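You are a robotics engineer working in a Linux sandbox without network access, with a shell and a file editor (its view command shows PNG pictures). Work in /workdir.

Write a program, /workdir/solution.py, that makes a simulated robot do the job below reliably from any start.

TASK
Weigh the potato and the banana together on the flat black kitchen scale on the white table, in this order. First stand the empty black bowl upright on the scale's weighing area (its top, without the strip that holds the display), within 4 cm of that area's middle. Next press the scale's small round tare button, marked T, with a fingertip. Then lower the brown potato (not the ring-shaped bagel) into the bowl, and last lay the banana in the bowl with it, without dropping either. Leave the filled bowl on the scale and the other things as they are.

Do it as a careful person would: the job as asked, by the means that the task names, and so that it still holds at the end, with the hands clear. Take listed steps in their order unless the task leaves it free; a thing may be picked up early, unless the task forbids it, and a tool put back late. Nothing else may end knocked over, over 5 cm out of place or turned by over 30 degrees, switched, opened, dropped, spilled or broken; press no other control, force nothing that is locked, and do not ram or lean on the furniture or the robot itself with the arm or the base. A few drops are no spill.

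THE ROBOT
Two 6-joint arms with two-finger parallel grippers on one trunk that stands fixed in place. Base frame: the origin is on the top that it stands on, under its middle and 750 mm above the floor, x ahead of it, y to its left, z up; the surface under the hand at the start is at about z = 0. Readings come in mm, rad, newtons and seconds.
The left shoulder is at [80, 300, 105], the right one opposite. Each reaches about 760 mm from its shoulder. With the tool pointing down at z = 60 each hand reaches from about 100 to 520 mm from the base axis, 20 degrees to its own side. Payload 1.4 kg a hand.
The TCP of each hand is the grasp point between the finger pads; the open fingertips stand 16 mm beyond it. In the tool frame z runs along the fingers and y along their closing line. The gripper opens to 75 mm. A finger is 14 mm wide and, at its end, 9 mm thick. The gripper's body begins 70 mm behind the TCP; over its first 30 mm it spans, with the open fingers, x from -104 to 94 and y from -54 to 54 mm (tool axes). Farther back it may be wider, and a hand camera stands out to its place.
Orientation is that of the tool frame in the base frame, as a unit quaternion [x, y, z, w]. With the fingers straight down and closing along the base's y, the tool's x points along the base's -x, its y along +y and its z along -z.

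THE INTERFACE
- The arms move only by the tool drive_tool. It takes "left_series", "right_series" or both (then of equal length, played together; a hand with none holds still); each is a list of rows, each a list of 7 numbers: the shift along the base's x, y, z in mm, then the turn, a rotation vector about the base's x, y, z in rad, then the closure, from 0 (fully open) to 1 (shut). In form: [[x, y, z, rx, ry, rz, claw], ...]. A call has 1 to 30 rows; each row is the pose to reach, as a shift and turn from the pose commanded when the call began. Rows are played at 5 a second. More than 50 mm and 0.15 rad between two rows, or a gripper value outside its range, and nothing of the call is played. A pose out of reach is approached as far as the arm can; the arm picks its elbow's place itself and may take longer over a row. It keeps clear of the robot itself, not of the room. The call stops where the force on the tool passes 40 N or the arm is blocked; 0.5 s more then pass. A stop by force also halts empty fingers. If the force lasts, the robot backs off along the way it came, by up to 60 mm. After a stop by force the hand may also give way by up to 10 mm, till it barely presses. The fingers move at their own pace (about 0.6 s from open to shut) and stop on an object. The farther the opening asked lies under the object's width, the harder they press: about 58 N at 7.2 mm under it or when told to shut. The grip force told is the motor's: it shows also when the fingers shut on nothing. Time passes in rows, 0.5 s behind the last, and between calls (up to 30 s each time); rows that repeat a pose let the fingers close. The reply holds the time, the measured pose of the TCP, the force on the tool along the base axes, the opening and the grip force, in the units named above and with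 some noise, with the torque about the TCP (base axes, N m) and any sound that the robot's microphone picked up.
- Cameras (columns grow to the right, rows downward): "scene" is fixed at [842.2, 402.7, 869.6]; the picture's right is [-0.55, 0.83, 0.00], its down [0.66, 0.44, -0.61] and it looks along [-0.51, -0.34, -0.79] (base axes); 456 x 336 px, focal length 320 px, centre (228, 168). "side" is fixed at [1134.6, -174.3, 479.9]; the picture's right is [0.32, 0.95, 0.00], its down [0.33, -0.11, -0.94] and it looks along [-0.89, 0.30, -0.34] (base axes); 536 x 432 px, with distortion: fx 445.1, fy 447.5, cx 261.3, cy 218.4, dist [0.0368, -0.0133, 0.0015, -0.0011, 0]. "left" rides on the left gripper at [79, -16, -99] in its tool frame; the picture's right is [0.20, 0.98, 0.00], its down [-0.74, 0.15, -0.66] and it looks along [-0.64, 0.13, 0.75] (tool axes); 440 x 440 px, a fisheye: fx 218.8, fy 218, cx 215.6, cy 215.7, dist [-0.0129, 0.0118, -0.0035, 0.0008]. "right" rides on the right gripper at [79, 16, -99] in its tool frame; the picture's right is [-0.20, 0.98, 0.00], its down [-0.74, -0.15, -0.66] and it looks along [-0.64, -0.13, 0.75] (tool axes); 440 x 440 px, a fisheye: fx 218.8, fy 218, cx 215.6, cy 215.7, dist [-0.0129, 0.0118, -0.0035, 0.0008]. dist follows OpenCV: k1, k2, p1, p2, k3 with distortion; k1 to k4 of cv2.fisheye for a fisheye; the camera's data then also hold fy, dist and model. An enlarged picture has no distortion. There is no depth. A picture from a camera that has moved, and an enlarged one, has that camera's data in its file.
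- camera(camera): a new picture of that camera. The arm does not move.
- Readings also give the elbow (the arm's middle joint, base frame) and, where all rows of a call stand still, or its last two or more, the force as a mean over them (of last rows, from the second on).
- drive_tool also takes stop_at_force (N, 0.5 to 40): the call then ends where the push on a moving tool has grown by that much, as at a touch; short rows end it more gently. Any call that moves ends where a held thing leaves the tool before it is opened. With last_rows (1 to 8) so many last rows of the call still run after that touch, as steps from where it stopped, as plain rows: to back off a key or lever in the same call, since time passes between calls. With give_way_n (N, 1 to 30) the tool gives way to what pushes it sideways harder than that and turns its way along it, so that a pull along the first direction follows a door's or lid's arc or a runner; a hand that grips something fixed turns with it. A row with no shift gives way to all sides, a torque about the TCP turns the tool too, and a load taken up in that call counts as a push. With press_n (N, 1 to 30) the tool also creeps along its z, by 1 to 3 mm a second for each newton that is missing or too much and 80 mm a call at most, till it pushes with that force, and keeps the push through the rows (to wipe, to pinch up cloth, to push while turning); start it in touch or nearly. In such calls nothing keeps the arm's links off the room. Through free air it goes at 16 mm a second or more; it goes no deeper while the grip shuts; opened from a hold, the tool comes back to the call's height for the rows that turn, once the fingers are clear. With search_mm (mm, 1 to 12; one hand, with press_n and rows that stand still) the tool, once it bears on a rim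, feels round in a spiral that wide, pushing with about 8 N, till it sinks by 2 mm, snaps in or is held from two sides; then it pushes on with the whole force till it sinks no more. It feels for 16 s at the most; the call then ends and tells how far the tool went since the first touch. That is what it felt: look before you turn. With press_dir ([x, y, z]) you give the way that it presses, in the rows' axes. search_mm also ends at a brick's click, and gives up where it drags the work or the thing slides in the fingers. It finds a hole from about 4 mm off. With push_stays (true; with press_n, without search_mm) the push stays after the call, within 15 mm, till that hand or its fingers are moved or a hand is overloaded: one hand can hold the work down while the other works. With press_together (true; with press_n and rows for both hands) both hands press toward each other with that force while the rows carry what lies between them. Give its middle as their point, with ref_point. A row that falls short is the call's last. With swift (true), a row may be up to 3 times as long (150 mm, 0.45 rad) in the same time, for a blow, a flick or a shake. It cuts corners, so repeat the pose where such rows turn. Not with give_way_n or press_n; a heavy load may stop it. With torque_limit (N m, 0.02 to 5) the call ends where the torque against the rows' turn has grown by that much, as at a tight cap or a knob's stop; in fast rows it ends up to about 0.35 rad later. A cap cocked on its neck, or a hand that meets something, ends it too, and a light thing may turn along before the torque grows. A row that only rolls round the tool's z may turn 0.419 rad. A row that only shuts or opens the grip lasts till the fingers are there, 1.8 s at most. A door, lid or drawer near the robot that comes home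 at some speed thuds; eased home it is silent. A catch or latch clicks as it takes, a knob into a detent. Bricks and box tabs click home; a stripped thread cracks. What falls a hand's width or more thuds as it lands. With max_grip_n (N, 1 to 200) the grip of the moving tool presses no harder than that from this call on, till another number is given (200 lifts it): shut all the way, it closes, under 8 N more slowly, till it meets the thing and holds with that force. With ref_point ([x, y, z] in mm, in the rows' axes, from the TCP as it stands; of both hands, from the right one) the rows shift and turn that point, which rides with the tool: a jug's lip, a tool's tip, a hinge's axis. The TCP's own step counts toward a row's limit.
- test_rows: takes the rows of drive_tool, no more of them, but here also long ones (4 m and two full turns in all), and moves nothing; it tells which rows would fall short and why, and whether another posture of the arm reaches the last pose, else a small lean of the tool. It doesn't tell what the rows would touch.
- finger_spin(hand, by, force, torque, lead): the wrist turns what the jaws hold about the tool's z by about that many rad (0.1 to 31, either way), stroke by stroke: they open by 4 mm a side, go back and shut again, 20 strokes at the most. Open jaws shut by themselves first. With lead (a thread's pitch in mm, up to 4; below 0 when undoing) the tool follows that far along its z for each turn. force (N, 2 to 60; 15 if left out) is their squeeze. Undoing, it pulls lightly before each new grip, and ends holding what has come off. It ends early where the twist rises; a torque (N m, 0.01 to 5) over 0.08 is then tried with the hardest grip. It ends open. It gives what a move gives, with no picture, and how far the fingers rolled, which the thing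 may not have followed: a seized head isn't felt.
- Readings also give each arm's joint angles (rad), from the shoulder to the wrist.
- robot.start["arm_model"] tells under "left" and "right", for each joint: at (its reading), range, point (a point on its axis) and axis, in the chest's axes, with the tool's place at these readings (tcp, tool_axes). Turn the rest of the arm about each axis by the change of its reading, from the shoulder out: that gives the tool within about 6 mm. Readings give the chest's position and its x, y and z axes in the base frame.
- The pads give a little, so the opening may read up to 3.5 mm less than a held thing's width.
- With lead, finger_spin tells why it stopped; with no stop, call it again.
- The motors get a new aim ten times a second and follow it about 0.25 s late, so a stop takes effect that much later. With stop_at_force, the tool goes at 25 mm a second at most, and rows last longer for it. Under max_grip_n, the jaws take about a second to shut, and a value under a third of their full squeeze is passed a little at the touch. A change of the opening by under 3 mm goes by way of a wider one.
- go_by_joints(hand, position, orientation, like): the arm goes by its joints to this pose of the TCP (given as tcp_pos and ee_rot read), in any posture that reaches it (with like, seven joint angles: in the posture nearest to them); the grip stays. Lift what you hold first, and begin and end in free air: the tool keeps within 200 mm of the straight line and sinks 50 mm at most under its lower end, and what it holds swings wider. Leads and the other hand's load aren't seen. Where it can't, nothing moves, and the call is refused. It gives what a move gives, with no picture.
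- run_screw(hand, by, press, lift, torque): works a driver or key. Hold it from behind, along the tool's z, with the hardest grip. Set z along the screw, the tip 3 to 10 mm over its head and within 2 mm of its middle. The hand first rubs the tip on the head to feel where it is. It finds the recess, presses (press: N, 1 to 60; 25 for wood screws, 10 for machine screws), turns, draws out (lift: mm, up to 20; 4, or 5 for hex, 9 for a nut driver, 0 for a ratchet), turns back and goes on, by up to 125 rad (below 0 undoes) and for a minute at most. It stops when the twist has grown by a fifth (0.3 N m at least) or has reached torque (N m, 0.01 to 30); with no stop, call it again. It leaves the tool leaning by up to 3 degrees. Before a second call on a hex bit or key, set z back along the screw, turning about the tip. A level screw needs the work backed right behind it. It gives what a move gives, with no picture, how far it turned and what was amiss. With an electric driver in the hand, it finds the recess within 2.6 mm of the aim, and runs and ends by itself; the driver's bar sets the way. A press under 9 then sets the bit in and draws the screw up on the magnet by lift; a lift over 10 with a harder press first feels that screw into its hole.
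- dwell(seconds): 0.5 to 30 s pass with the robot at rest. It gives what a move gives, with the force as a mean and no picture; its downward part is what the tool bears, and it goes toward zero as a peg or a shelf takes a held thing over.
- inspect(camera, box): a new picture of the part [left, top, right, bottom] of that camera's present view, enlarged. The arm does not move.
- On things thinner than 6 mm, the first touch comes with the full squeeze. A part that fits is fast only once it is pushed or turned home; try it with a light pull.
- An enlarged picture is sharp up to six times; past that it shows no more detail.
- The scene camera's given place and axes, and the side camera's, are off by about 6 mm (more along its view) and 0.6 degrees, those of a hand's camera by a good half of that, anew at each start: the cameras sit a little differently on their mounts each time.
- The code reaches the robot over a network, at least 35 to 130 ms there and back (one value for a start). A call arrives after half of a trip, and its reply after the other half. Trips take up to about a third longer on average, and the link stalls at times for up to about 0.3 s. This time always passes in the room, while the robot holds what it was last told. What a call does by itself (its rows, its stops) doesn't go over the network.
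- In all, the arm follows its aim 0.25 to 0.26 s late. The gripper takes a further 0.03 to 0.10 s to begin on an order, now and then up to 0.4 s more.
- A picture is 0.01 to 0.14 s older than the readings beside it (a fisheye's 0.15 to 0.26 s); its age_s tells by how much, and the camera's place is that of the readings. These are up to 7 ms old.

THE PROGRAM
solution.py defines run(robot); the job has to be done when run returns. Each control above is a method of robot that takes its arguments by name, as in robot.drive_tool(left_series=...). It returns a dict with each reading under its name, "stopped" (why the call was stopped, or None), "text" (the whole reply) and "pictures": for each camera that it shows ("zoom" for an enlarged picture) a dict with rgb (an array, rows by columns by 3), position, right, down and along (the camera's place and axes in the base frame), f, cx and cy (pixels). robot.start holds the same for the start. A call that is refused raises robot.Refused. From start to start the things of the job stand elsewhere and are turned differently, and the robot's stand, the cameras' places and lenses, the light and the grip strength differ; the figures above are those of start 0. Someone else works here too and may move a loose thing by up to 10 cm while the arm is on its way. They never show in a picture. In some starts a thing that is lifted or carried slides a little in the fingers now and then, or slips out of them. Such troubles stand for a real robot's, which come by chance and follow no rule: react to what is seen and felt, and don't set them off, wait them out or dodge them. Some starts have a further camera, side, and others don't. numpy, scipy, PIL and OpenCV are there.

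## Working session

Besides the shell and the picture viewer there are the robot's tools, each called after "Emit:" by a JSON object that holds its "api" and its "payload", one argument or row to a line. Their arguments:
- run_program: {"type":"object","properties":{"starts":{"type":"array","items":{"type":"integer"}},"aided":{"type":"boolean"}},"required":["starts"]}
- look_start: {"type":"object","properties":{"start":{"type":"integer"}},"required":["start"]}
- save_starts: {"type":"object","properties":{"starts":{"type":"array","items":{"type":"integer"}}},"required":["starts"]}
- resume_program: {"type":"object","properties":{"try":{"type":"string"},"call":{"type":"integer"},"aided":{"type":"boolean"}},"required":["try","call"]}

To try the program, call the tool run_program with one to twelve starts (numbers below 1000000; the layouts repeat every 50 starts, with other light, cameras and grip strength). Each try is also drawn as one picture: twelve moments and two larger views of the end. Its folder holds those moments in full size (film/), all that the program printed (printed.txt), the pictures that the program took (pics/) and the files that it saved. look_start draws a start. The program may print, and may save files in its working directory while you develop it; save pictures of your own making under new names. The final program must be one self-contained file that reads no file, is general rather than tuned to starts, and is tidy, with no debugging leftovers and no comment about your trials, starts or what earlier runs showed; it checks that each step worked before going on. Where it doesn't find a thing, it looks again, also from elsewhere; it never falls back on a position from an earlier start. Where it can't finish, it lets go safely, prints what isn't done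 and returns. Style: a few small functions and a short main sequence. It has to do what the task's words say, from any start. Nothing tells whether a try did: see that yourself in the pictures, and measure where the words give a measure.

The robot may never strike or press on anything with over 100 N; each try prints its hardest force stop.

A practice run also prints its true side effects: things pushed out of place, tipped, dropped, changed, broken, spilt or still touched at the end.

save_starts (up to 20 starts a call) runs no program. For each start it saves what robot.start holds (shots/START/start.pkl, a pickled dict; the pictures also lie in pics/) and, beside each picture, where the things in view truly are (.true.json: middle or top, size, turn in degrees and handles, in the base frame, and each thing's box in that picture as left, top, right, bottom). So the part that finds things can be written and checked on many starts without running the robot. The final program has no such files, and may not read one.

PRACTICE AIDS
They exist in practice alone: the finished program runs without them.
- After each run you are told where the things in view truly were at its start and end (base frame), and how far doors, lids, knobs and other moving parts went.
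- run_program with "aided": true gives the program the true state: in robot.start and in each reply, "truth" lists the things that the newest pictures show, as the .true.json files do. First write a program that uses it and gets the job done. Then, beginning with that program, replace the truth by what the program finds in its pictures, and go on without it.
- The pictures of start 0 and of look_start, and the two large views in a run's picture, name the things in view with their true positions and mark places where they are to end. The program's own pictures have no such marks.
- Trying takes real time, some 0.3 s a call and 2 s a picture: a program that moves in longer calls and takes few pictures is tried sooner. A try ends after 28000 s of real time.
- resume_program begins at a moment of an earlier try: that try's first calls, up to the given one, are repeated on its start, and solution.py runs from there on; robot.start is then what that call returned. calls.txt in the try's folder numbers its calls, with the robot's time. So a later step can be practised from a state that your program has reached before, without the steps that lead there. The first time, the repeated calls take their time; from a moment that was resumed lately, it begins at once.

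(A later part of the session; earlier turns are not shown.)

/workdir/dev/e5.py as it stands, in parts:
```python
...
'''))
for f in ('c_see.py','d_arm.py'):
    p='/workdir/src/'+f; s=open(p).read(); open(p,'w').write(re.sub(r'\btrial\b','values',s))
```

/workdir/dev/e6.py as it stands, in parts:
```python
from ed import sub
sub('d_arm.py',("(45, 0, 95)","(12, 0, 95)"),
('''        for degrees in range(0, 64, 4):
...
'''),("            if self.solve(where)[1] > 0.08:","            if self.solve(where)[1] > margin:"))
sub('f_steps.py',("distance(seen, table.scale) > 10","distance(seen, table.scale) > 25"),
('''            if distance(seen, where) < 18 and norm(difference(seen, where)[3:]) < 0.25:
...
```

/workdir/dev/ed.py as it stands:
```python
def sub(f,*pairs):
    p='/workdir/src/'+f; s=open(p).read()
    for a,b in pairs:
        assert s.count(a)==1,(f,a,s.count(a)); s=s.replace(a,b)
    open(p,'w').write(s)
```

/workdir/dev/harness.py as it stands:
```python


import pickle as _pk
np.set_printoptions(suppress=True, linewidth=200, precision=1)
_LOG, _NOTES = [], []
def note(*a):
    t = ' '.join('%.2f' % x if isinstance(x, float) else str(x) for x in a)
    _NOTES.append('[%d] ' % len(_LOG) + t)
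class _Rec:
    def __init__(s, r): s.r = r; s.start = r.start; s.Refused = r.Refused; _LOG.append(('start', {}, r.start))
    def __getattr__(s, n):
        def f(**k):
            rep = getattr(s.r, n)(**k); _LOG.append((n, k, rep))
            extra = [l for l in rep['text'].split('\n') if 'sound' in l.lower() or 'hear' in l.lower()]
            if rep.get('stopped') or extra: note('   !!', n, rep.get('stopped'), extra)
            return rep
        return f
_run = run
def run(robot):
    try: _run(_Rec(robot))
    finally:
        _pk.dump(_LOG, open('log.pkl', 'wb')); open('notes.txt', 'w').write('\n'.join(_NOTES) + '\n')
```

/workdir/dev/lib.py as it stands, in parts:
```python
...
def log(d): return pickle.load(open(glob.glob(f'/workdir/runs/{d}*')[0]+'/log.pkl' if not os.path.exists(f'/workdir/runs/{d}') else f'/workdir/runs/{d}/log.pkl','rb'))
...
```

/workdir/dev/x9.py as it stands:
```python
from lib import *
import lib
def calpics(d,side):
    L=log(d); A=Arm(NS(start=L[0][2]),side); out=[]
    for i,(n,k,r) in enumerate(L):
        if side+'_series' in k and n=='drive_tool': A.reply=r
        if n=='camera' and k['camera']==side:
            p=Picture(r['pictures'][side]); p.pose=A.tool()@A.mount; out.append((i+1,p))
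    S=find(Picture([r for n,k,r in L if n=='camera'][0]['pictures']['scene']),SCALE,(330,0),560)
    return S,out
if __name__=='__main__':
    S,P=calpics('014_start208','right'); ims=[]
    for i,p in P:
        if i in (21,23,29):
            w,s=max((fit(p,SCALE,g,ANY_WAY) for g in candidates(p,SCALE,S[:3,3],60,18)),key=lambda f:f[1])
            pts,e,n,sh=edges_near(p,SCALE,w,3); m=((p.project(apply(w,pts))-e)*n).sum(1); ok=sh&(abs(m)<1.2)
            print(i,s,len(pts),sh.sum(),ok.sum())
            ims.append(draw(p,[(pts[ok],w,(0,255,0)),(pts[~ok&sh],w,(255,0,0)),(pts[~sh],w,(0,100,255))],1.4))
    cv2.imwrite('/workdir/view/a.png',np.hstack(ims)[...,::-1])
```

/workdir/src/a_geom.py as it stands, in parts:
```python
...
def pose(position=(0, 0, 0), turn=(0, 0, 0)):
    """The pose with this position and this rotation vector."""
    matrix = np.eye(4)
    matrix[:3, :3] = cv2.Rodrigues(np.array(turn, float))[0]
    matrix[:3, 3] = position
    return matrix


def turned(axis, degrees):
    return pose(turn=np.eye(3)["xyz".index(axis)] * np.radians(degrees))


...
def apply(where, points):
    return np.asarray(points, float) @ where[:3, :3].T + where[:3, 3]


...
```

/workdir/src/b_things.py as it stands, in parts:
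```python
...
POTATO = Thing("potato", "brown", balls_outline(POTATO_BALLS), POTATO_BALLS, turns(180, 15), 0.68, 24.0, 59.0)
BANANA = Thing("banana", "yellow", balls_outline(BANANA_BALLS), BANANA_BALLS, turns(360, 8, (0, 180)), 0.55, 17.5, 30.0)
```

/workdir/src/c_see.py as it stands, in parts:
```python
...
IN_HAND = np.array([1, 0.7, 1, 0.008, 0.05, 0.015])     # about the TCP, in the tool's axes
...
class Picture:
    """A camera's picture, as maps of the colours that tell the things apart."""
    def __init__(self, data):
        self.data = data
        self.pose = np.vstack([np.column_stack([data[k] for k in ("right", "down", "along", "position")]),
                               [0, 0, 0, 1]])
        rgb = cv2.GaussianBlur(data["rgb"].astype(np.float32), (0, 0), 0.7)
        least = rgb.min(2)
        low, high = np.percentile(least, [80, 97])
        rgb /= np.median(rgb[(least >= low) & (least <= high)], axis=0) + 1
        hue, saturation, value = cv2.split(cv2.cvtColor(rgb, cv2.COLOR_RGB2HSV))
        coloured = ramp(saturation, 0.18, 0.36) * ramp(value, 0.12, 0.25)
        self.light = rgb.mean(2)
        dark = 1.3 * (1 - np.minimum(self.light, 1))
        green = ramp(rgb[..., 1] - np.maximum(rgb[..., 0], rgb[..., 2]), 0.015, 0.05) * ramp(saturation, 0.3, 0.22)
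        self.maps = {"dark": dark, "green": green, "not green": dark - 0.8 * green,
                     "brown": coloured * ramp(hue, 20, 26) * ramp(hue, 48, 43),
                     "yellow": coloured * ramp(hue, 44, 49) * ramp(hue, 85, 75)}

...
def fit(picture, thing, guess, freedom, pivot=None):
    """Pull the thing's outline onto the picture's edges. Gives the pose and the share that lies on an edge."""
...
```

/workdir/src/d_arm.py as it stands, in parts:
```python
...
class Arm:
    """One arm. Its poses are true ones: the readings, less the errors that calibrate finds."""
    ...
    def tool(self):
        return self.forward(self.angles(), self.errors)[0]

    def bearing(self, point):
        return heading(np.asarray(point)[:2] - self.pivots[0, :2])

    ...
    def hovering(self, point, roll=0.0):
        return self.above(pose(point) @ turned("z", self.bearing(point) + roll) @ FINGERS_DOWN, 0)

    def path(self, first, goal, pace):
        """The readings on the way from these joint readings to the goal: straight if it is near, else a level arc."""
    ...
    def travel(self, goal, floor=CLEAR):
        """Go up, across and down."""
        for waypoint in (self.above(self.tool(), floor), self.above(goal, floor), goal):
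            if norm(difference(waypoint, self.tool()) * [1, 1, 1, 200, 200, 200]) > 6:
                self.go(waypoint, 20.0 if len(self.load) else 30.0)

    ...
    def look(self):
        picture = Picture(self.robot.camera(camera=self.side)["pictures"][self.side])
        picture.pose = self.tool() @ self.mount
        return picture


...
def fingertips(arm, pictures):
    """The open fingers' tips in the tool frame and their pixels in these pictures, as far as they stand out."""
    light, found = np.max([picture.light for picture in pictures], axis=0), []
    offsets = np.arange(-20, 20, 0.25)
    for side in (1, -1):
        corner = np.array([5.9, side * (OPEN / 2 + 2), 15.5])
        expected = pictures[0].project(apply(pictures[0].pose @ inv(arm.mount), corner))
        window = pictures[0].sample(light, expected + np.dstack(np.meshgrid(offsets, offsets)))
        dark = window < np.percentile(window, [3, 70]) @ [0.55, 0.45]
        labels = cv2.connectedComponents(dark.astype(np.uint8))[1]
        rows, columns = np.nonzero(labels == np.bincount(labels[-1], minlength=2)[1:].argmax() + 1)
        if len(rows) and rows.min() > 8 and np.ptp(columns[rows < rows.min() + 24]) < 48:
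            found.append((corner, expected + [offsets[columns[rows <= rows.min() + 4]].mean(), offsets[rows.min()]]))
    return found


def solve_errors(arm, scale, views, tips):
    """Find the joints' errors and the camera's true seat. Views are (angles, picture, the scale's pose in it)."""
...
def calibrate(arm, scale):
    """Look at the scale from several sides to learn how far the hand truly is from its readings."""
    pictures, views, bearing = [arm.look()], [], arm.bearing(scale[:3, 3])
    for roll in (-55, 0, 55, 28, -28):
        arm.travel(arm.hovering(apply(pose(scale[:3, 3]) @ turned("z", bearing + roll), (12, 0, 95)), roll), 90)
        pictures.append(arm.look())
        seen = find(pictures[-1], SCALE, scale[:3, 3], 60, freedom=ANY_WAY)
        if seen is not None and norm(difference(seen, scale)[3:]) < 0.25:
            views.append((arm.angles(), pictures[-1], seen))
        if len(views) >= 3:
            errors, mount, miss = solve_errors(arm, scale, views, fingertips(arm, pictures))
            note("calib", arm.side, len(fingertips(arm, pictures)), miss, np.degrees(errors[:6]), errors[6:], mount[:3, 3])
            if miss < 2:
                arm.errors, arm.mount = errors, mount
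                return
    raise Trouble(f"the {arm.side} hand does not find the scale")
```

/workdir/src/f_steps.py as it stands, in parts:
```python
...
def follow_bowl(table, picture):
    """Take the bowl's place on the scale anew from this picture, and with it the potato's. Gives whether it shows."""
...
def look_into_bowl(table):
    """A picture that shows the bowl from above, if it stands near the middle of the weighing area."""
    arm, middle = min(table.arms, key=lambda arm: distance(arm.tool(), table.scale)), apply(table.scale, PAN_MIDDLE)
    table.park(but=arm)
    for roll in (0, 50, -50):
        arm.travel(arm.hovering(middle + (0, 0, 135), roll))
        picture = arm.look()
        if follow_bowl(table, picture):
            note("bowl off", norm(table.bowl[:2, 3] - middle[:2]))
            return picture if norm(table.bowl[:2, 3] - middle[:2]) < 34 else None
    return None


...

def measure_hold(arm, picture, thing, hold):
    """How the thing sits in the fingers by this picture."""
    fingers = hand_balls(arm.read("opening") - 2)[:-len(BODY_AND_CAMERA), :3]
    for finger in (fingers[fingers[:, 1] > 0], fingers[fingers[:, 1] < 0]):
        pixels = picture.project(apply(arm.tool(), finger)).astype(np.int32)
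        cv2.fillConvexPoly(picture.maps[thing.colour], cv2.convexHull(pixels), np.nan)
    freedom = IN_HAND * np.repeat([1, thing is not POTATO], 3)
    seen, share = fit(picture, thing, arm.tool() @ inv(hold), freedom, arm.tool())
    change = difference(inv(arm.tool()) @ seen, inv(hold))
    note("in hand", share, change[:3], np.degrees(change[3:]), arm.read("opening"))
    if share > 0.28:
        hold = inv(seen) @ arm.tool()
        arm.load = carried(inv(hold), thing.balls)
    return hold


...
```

View /workdir/view/a.png

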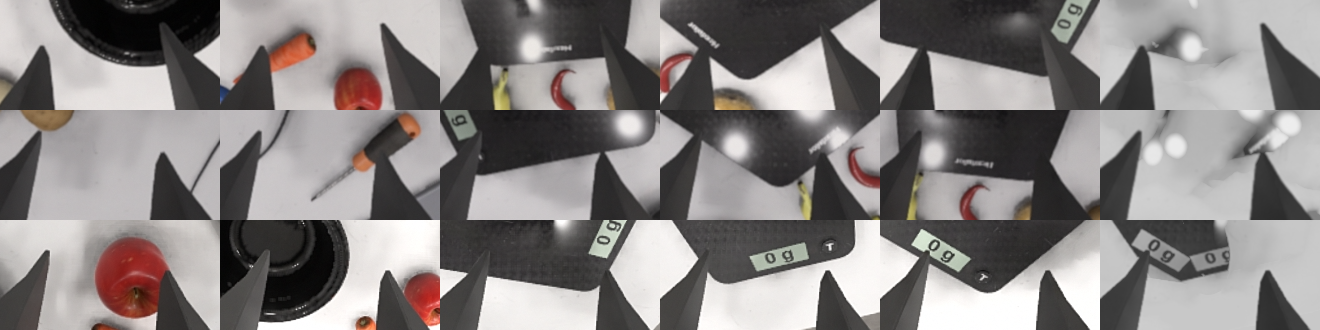

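```bash
cd /workdir/dev; cat > e7.py <<'EOF'
from ed import sub
sub('c_see.py',('''        self.light = rgb.mean(2)
        dark = 1.3 * (1 - np.minimum(self.light, 1))
''','''        dark = 1.3 * (1 - np.minimum(rgb.mean(2), 1))
'''),('''self.maps = {"dark": dark,''','''self.maps = {"light": value, "dark": dark,'''))
sub('d_arm.py',("[picture.light for picture in pictures]",'[picture.maps["light"] for picture in pictures]'),
('''    pictures, views, bearing = [arm.look()], [], arm.bearing(scale[:3, 3])
    for roll in (-55, 0, 55, 28, -28):
        arm.travel(arm.hovering(apply(pose(scale[:3, 3]) @ turned("z", bearing + roll), (12, 0, 95)), roll), 90)
''','''    pictures, views = [arm.look(), Picture(arm.robot.start["pictures"][arm.side])], []
    middle = pose(scale[:3, 3]) @ turned("z", arm.bearing(scale[:3, 3]))
    for roll, ahead, allowed in ((-55, 12, 0), (0, 25, 0), (55, 12, 0.8), (28, 55, 0.8), (-28, 55, 2)):
        arm.travel(arm.hovering(apply(middle @ turned("z", roll), (ahead, 0, 95)), roll), 90)
'''),
('''            errors, mount, miss = solve_errors(arm, scale, views, fingertips(arm, pictures))
''','''            tips = fingertips(arm, pictures)
            errors, mount, miss = solve_errors(arm, scale, views, tips)
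'''),
("len(fingertips(arm, pictures)), miss","len(tips), miss"),
("            if miss < 2:\n","            if miss + 0.5 * (2 - len(tips)) < allowed:\n"))
sub('f_steps.py',('''def measure_hold(arm, picture, thing, hold):
    """How the thing sits in the fingers by this picture."""
''','''def measure_hold(arm, picture, thing, hold):
    """How the thing sits in the fingers by this picture, whose fingers are left out."""
'''),
('''    freedom = IN_HAND * np.repeat([1, thing is not POTATO], 3)
    seen, share = fit(picture, thing, arm.tool() @ inv(hold), freedom, arm.tool())
''','''    seen, share = fit(picture, thing, arm.tool() @ inv(hold), IN_HAND, arm.tool())
'''),
('''        else:
            picture = arm.look()
            hold = measure_hold(arm, picture, thing, hold)
            if arrived:
                follow_bowl(table, picture)
''','''        elif arrived:
            follow_bowl(table, arm.look())
        if thing is BANANA:
            hold = measure_hold(arm, arm.look(), thing, hold)
'''))
EOF
python3 e7.py; grep -n 'maps\["green"\]\|"green"' ../src/*; cat > x12.py <<'EOF'
from x9 import *
for d in sorted(glob.glob('/workdir/runs/01[145]*')):
    d=os.path.basename(d); L=log(d); s=d
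    for side in ('left','right'):
        S,P=calpics(d,side); A=Arm(NS(start=L[0][2]),side); ps=[p for i,p in P[:4]]+[Picture(L[0][2]['pictures'][side])]
        a=fingertips(A,ps)
        for p in ps: p.maps['light']=1-p.maps['dark']/1.3
        b=fingertips(A,ps)
        s+='  %d %d %s'%(len(a),len(b),np.ravel([x[1]-y[1] for x,y in zip(a,b)]))
    print(s)
EOF
python3 x12.py; cat > x13.py <<'EOF'
from lib import *
L=log('015_start472'); 
print([t for n,k,r in L for t in r.get('truth',[]) if 'scale' in t['name']][-3:])
ims=[r['pictures']['side']['rgb'] for n,k,r in L[55:] if 'side' in r.get('pictures',{})]
print(len(ims))
sc=[(i,r['pictures']) for i,(n,k,r) in enumerate(L) if r.get('pictures')]
print([(i,list(p)) for i,p in sc if 50<i<72])
EOF
python3 x13.py
```

```text
../src/c_see.py:31:        self.maps = {"light": value, "dark": dark, "green": green, "not green": dark - 0.8 * green,
011_start12  2 2 [0. 0. 0. 0.]  2 2 [-0.  0.  0.  0.]
011_start13  2 2 [ 0.  0. -0.  0.]  2 2 [ 0.1  0.   0.1 -0.2]
011_start15  2 2 [0. 0. 0. 0.]  2 2 [-0.  0.  0.  0.]
011_start16  2 2 [-0.  0.  0.  0.]  2 2 [0.  0.  0.1 0. ]
011_start19  2 2 [0. 0. 0. 0.]  2 2 [-0.   0.  -0.1 -0.2]
011_start20  2 2 [0. 0. 0. 0.]  2 2 [ 0.  0. -0.  0.]
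011_start5  2 2 [0. 0. 0. 0.]  2 2 [-0.   0.  -0.  -0.2]
011_start6  2 2 [0.  0.  0.1 0. ]  2 2 [-0.  0.  0.  0.]
011_start7  2 2 [0. 0. 0. 0.]  2 2 [-0.1 -0.2  0.  -0.2]
011_start9  2 2 [ 0.  0. -0.  0.]  2 2 [0. 0. 0. 0.]
014_start100  2 2 [0. 0. 0. 0.]  2 2 [-0.1  0.  -0.   0. ]
014_start102  2 2 [0. 0. 0. 0.]  2 2 [ 0.  -0.2  0.   0. ]
014_start104  2 2 [0. 0. 0. 0.]  2 2 [-0.  0. -0.  0.]
014_start156  2 2 [0. 0. 0. 0.]  2 2 [ 0.  0. -0.  0.]
014_start208  2 2 [0. 0. 0. 0.]  2 2 [0. 0. 0. 0.]
014_start259  2 2 [0. 0. 0. 0.]  2 2 [-0.  0.  0.  0.]
014_start310  2 2 [0. 0. 0. 0.]  2 2 [0. 0. 0. 0.]
014_start364  2 2 [0. 0. 0. 0.]  2 2 [-0.  0.  0.  0.]
014_start417  2 2 [-0.  0. -0.  0.]  2 2 [-0.  0.  0.  0.]
014_start472  2 2 [ 0.  0. -0.  0.]  2 2 [-0.  0.  0.  0.]
014_start526  2 2 [0. 0. 0. 0.]  2 2 [-0.  0. -0.  0.]
014_start578  2 2 [0. 0. 0. 0.]  2 2 [-0.   0.  -0.1  0. ]
015_start104  2 2 [0. 0. 0. 0.]  2 2 [-0.  0.  0.  0.]
015_start208  2 2 [0. 0. 0. 0.]  2 2 [0. 0. 0. 0.]
015_start472  2 2 [ 0.   0.  -0.1  0. ]  2 2 [-0.  -0.2  0.   0. ]
015_start606  2 2 [0. 0. 0. 0.]  2 2 [0. 0. 0. 0.]
015_start659  2 2 [ 0.  0. -0.  0.]  2 2 [ 0.  0. -0.  0.]
015_start714  2 2 [0.  0.2 0.  0. ]  2 2 [-0.  -0.2 -0.   0. ]
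[{'name': 'kitchen scale', 'centre': [430.0, 80.0, 9.0], 'size': [170.0, 220.0, 18.0], 'yaw': 90.0, 'tilt': 0, 'foot_top_z': [0.0, 18.0]}, {'name': 'kitchen scale pan', 'top': [412.0, 80.0, 18.0], 'size': [146.0, 140.0], 'yaw': 90.0}, {'name': 'kitchen scale tare button', 'centre': [516.0, 135.0, 19.0], 'handles': [[516.0, 135.0, 21.0]], 'moves': 'slides', 'axis': [0.0, 0.0, -1.0], 'now': -0.0, 'shut_open': [0.0, 2.0]}]
0
[(53, ['left'])]
```

```bash
cd /workdir; ls; ls dev dev/src runs | head -120; cat dev/build.sh dev/final.sh; ls runs/015_start472 runs/015_start472/film; cat runs/015_start472/calls.txt | sed -n 50,80p
```

```text
__pycache__
dev
pics
runs
shots
solution.py
src
src_v008
start0
view
dev:
ban.py
base.py
build.sh
e1.py
e2.py
e3.py
e4.py
e5.py
e6.py
e7.py
ed.py
final.sh
harness.py
hull.py
inhand.pkl
inhand.py
inject.py
kin.py
lay.py
lay2.py
lib.py
looks.pkl
mont.py
nest.py
nest2.py
nest3.py
pnp.py
pot.py
rep.py
rim.py
t1.py
t2.py
t3.py
t4.py
tcal.py
tcal2.py
tg.py
tplan.py
trace.py
tscene.py
x1.py
x10.py
x11.py
x12.py
x13.py
x2.py
x3.py
x4.py
x5.py
x6.py
x7.py
x8.py
x9.py

runs:
003_start1
004_start1
004_start2
004_start4
004_start6
004_start7
004_start8
005_start6
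006_start1
006_start3
006_start4
006_start8
007_start0
008_start1
008_start4
008_start6
008_start8
009_start1
009_start10
009_start14
009_start2
009_start3
009_start9
010_start1
010_start11
010_start17
010_start18
010_start28
010_start3
010_start8
010_start9
011_start12
011_start13
011_start15
011_start16
011_start19
011_start20
011_start5
011_start6
011_start7
011_start9
012_start21
012_start22
012_start23
012_start25
012_start26
012_start29
012_start56
012_start58
013_start22
013_start24
013_start27
013_start59
014_start100
014_start102
014_start104
014_start156
014_start208
014_start259
014_start310
014_start364
014_start417
014_start472
014_start526
#!/bin/bash
cd /workdir; cat src/[a-y]_*.py "$@" dev/harness.py > solution.py; python3 -m py_compile solution.py
#!/bin/bash
cd /workdir; cat src/[a-y]_*.py | grep -v -E '^\s*note\(|^\s*change = difference' > solution.py; python3 -m py_compile solution.py
runs/015_start472:
calls.txt
film
film.png
log.pkl
notes.txt
pics
printed.txt
solution.py

runs/015_start472/film:
00_0s.png
01_15s.png
02_42s.png
03_56s.png
04_73s.png
05_87s.png
06_107s.png
07_134s.png
08_155s.png
09_188s.png
10_233s.png
11_260s.png
50 97.4 s drive_tool
51 99.0 s drive_tool
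52 102.1 s drive_tool
53 102.2 s camera
54 106.9 s drive_tool
55 108.9 s test_rows
56 113.9 s drive_tool
57 117.7 s drive_tool
58 118.9 s drive_tool
59 120.1 s drive_tool
60 121.2 s drive_tool
61 122.2 s drive_tool
62 124.4 s drive_tool
63 125.4 s drive_tool
64 126.8 s drive_tool
65 128.4 s drive_tool
66 129.7 s drive_tool
67 130.7 s drive_tool
68 133.0 s drive_tool
69 134.0 s drive_tool
70 137.5 s drive_tool
71 138.5 s drive_tool
72 138.6 s camera
73 144.5 s test_rows
74 144.6 s camera
75 147.6 s test_rows
76 149.8 s test_rows
77 155.2 s drive_tool
78 156.4 s drive_tool
79 156.5 s camera
80 159.6 s drive_toolls: cannot access 'dev/src': No such file or directory
```

```bash
cd /workdir; cat src/a_geom.py src/b_things.py src/c_see.py
```

```text
"""Weigh a potato and a banana together in a bowl on a kitchen scale.

Lengths are in mm, poses are 4 x 4 matrices in the robot's base frame.
"""
import itertools
from collections import namedtuple
from contextlib import suppress

import cv2
import numpy as np
from numpy.linalg import inv, norm
from scipy.ndimage import map_coordinates
from scipy.optimize import least_squares, minimize
from scipy.spatial.transform import Rotation


class Trouble(Exception):
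    """A step could not be done."""


# ---------------------------------------------------------------- geometry

def pose(position=(0, 0, 0), turn=(0, 0, 0)):
    """The pose with this position and this rotation vector."""
    matrix = np.eye(4)
    matrix[:3, :3] = cv2.Rodrigues(np.array(turn, float))[0]
    matrix[:3, 3] = position
    return matrix


def turned(axis, degrees):
    return pose(turn=np.eye(3)["xyz".index(axis)] * np.radians(degrees))


def raised(where, height):
    return pose((0, 0, height)) @ where


def apply(where, points):
    return np.asarray(points, float) @ where[:3, :3].T + where[:3, 3]


def carried(where, balls):
    """Balls (rows of x, y, z, radius) moved by this pose."""
    return np.c_[apply(where, balls[:, :3]), balls[:, 3]]


def bottom(balls):
    return np.min(balls[:, 2] - balls[:, 3])


def distance(first, second):
    return norm(first[:3, 3] - second[:3, 3])


def difference(goal, start):
    """The shift and the turn, in base axes, that lead from start to goal."""
    turn = Rotation.from_matrix(goal[:3, :3] @ start[:3, :3].T).as_rotvec()
    return np.r_[goal[:3, 3] - start[:3, 3], turn]


def nudged(start, step):
    """The inverse of difference."""
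    return pose(start[:3, 3] + step[:3], step[3:]) @ pose(-start[:3, 3]) @ start


def heading(vector):
    return np.degrees(np.arctan2(vector[1], vector[0]))


def circle(radius, height=0.0, count=72):
    angle = np.linspace(0, 2 * np.pi, count, endpoint=False)
    return np.c_[radius * np.cos(angle), radius * np.sin(angle), np.full(count, height)]


def polyline(corners, count):
    """Evenly spaced rows along the line through these rows."""
    corners = np.array(corners, float)
    run = np.r_[0, np.cumsum(norm(np.diff(corners[:, :2], axis=0), axis=1))]
    return np.column_stack([np.interp(np.linspace(0, run[-1], count), run, c) for c in corners.T])


# ---------------------------------------------------------------- the things

# All in the thing's own frame: outline(eye) gives the points of its outline as
# seen from the eye and the outward direction at each; balls make up its body;
# turns are the ways it may lie. least is the share of the outline that must show,
# height that of its frame over the table, width the fingers' opening when they hold it.
Thing = namedtuple("Thing", "name colour outline balls turns least height width")

PAN_MIDDLE = np.array([-18.0, 0.0, 0.0])        # from the middle of the scale's top
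DISPLAY_MIDDLE = np.array([86.0, 0.0, 0.0])
BUTTON_TOP = np.array([86.0, 55.0, 3.0])
BOWL_RADIUS = 85.5
BOWL_INSIDE = polyline([(0, -66), (52, -66), (58, -60), (61, -50), (64, -30), (69, -10), (75, 0), (85.5, 0)], 60)
BOWL_BALLS = np.c_[np.r_[circle(50, -70, 16), circle(BOWL_RADIUS, 0, 16)], np.zeros(32)]
POTATO_BALLS = np.c_[circle(1, 0, 16) * [18.5, 6.5, 0], np.full(16, 24.0)]
BANANA_BALLS = polyline([                       # from the blossom end to the stem
    (-67, -35, 0, 7), (-62, -29, 0, 11), (-52, -17, 0, 14.3), (-41, -7, 0, 16.3),
    (-28, 1, 0, 17.7), (-14, 7, 0, 18.5), (0, 10.5, 0, 18.5), (16, 9.5, 0, 18),
    (31, 6, 0, 17.4), (45, 0, 0, 16.7), (58, -7, 0, 14.2), (65, -10, 0, 10),
    (72, -14, 0, 6), (83, -24, 0, 4.5), (94, -34, 0, 4)], 40)


def box_outline(length, width, corner, count):
    spread = np.linspace(-1, 1, count)
    rows = [(x, s * width / 2, 0, 0, s, 0) for x in spread * (length / 2 - corner) for s in (1, -1)]
    rows += [(s * length / 2, y, 0, s, 0, 0) for y in spread * (width / 2 - corner) for s in (1, -1)]
    return np.hsplit(np.array(rows), 2)


def free_edge(points, outward, eye, undercut):
    """Of a top edge, the part that is not seen against the thing's own side."""
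    free = ((eye - points) * outward).sum(1) < undercut * (eye[2] - points[:, 2])
    return points[free], outward[free]


def scale_outline(eye):
    edge, outward = free_edge(*box_outline(220, 170, 24, 18), eye, 0.03)
    window, inward = box_outline(24, 60, 4, 8)
    return np.r_[edge, window + DISPLAY_MIDDLE], np.r_[outward, -inward]


def bowl_outline(eye):
    return free_edge(circle(BOWL_RADIUS, -3), circle(1), eye, 0.35)


def balls_outline(balls):
    def outline(eye):
        sight = balls[:, :3] - eye
        reach = norm(sight, axis=1, keepdims=True)
        sight, sine = sight / reach, np.minimum(balls[:, 3:] / reach, 0.99)
        first = np.cross(sight, [0.6, 0.8, 0.01])
        first /= norm(first, axis=1, keepdims=True)
        ring = circle(1, 0, 40)[:, :, None, None]
        outward = ring[:, 0] * first + ring[:, 1] * np.cross(sight, first)
        rays = sight * np.sqrt(1 - sine ** 2) + outward * sine
        depth = (np.arcsin(sine.T) - np.arccos(np.clip(rays @ sight.T, -1, 1))) * reach.T
        seen = depth.max(-1) < 0.1
        points, outward = (eye + rays * reach * np.sqrt(1 - sine ** 2))[seen], outward[seen]
        once = np.unique(np.floor(points / 5), axis=0, return_index=True)[1]
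        return points[once], outward[once]
    return outline


def turns(span, step, flips=(0,)):
    return [turned("z", yaw) @ turned("x", flip) for yaw in range(0, span, step) for flip in flips]


SCALE = Thing("scale", "not green", scale_outline, None, turns(360, 5), 0.55, 18.0, None)
BOWL = Thing("bowl", "dark", bowl_outline, BOWL_BALLS, turns(1, 1), 0.42, 70.0, 11.0)
POTATO = Thing("potato", "brown", balls_outline(POTATO_BALLS), POTATO_BALLS, turns(180, 15), 0.68, 24.0, 59.0)
BANANA = Thing("banana", "yellow", balls_outline(BANANA_BALLS), BANANA_BALLS, turns(360, 8, (0, 180)), 0.55, 17.5, 30.0)


# ---------------------------------------------------------------- seeing

ON_TABLE = np.array([30, 30, 0.01, 1e-4, 1e-4, 0.5])    # how far a fit may shift and turn a thing
NEAR_TABLE = np.array([30, 30, 3, 0.025, 0.025, 0.5])
ASKEW = np.array([30, 30, 10, 0.1, 0.1, 0.5])
ANY_WAY = np.array([30, 30, 30, 0.3, 0.3, 0.3])
IN_HAND = np.array([1, 0.7, 1, 0.008, 0.05, 0.015])     # about the TCP, in the tool's axes


def ramp(value, zero, one):
    return np.clip((value - zero) / (one - zero), 0, 1)


class Picture:
    """A camera's picture, as maps of the colours that tell the things apart."""

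    def __init__(self, data):
        self.data = data
        self.pose = np.vstack([np.column_stack([data[k] for k in ("right", "down", "along", "position")]),
                               [0, 0, 0, 1]])
        rgb = cv2.GaussianBlur(data["rgb"].astype(np.float32), (0, 0), 0.7)
        least = rgb.min(2)
        low, high = np.percentile(least, [80, 97])
        rgb /= np.median(rgb[(least >= low) & (least <= high)], axis=0) + 1
        hue, saturation, value = cv2.split(cv2.cvtColor(rgb, cv2.COLOR_RGB2HSV))
        coloured = ramp(saturation, 0.18, 0.36) * ramp(value, 0.12, 0.25)
        dark = 1.3 * (1 - np.minimum(rgb.mean(2), 1))
        green = ramp(rgb[..., 1] - np.maximum(rgb[..., 0], rgb[..., 2]), 0.015, 0.05) * ramp(saturation, 0.3, 0.22)
        self.maps = {"light": value, "dark": dark, "green": green, "not green": dark - 0.8 * green,
                     "brown": coloured * ramp(hue, 20, 26) * ramp(hue, 48, 43),
                     "yellow": coloured * ramp(hue, 44, 49) * ramp(hue, 85, 75)}

    def project(self, points):
        """The pixels (column, row) of these points."""
        x, y, z = np.moveaxis(apply(inv(self.pose), points), -1, 0)
        data, radius = self.data, np.hypot(x, y) + 1e-9
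        if data.get("model") == "fisheye":
            angle = np.arctan2(radius, z)
            factor = angle * np.polyval([*data["dist"][::-1], 1], angle ** 2) / radius
        else:
            factor = 1 / np.maximum(z, 1e-3)
        return np.stack([data["cx"] + data["f"] * x * factor,
                         data["cy"] + data.get("fy", data["f"]) * y * factor], -1)

    def sample(self, image, pixels):
        """The image's values at these pixels; nan outside the picture."""
        values = map_coordinates(image, [pixels[..., 1], pixels[..., 0]], order=1, cval=np.nan)
        if self.data.get("model") == "fisheye":
            values[norm(pixels - [self.data["cx"], self.data["cy"]], axis=-1) > 1.08 * self.data["f"]] = np.nan
        return values


def candidates(picture, thing, middle, reach, height, count=4):
    """The level poses near the middle at which the thing's outline matches the picture best."""
    step = 2.5
    grid = np.arange(-reach - 130, reach + 130, step)
    x, y = np.meshgrid(middle[0] + grid, middle[1] + grid)
    view = picture.sample(picture.maps[thing.colour], picture.project(np.dstack([x, y, np.full_like(x, height)])))
    view = np.nan_to_num(view, nan=0.3).astype(np.float32)
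    points, outward = thing.outline(np.array([0, 0, 1e5]))
    scores = []
    for turn in thing.turns:
        kernel = np.zeros((121, 121), np.float32)
        for offset in (-7, -4, 4, 7):
            cell = np.rint(apply(turn, points + offset * outward) / step).astype(int) + 60
            np.add.at(kernel, (cell[:, 1], cell[:, 0]), -np.sign(offset) / (2 * len(points)))
        scores.append(cv2.filter2D(view, -1, kernel))
    best, which = np.max(scores, axis=0), np.argmax(scores, axis=0)
    best[np.maximum(abs(x - middle[0]), abs(y - middle[1])) > reach] = -1
    for _ in range(count):
        cell = np.unravel_index(best.argmax(), best.shape)
        if best[cell] > 0.15:
            yield pose((x[cell], y[cell], height)) @ thing.turns[which[cell]]
        best[np.hypot(x - x[cell], y - y[cell]) < 30] = -1


def edges_near(picture, thing, where, reach):
    """For the outline's points: the strongest edge across it, the normal in pixels, and whether that edge is sharp."""
    eye = apply(inv(where), picture.pose[:3, 3])
    points, outward = thing.outline(eye)
    up = points - eye if thing.colour in ("brown", "yellow") else np.array([[0, 0, 1]])
    pixels, out, along = (picture.project(apply(where, points + offset))
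                          for offset in (0, outward, np.cross(outward, up / norm(up, axis=1, keepdims=True))))
    out, along = out - pixels, along - pixels
    normal = along[:, ::-1] * [1, -1] / (norm(along, axis=1, keepdims=True) + 1e-9)
    normal *= np.sign((normal * out).sum(1, keepdims=True))
    per_mm = max(np.median(norm(along, axis=1)), 0.6) if len(points) else 1.0
    probe = pixels[:, None] + np.linspace(-reach, reach, 81)[:, None] * per_mm * normal[:, None]
    inside, outside = (picture.sample(picture.maps[thing.colour], probe + s * normal[:, None]) for s in (-1, 1))
    fall = np.nan_to_num(inside - outside)
    return points, probe[np.arange(len(points)), fall.argmax(1)], normal / per_mm, fall.max(1) > 0.12


def fit(picture, thing, guess, freedom, pivot=None):
    """Pull the thing's outline onto the picture's edges. Gives the pose and the share that lies on an edge."""
    pivot = pose(guess[:3, 3]) if pivot is None else pivot
    freedom = freedom * (1, 1, 1, 1, 1, thing is not BOWL)

    def placed(values):
        return pivot @ pose(*np.split(values * freedom, 2)) @ inv(pivot) @ guess

    def misses(values):
        return ((picture.project(apply(placed(values), points)) - edges) * normals).sum(1)[sharp]

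    step = np.zeros(6)
    for reach in (14, 10, 6, 4, 3):
        points, edges, normals, sharp = edges_near(picture, thing, placed(step), reach)
        if sharp.sum() < 8:
            return guess, 0.0
        step = least_squares(lambda values: np.r_[misses(values), values], step, loss="cauchy", f_scale=reach / 4).x
    on_edge = abs(misses(step)) < (2.5 if thing.colour in ("brown", "yellow") else 1.2)
    return placed(step), on_edge.sum() / len(points)


def find(picture, thing, middle, reach, height=None, freedom=ON_TABLE, guesses=()):
    """The thing's pose near the middle, or None where too little of it shows."""
    fits = []
    for guess in [*guesses, *candidates(picture, thing, middle, reach, height or thing.height)]:
        where, share = fit(picture, thing, guess, freedom)
        fits.append((where, share - 0.02 * norm((difference(where, guess) / freedom)[2:5]) ** 2))
    where, share = max(fits, key=lambda found: found[1], default=(None, 0.0))
    note("find", thing.name, np.sort([f[1] for f in fits])[::-1] * 100 // 1, where is not None and where[:3, 3])
    return where if share > thing.least else None
```

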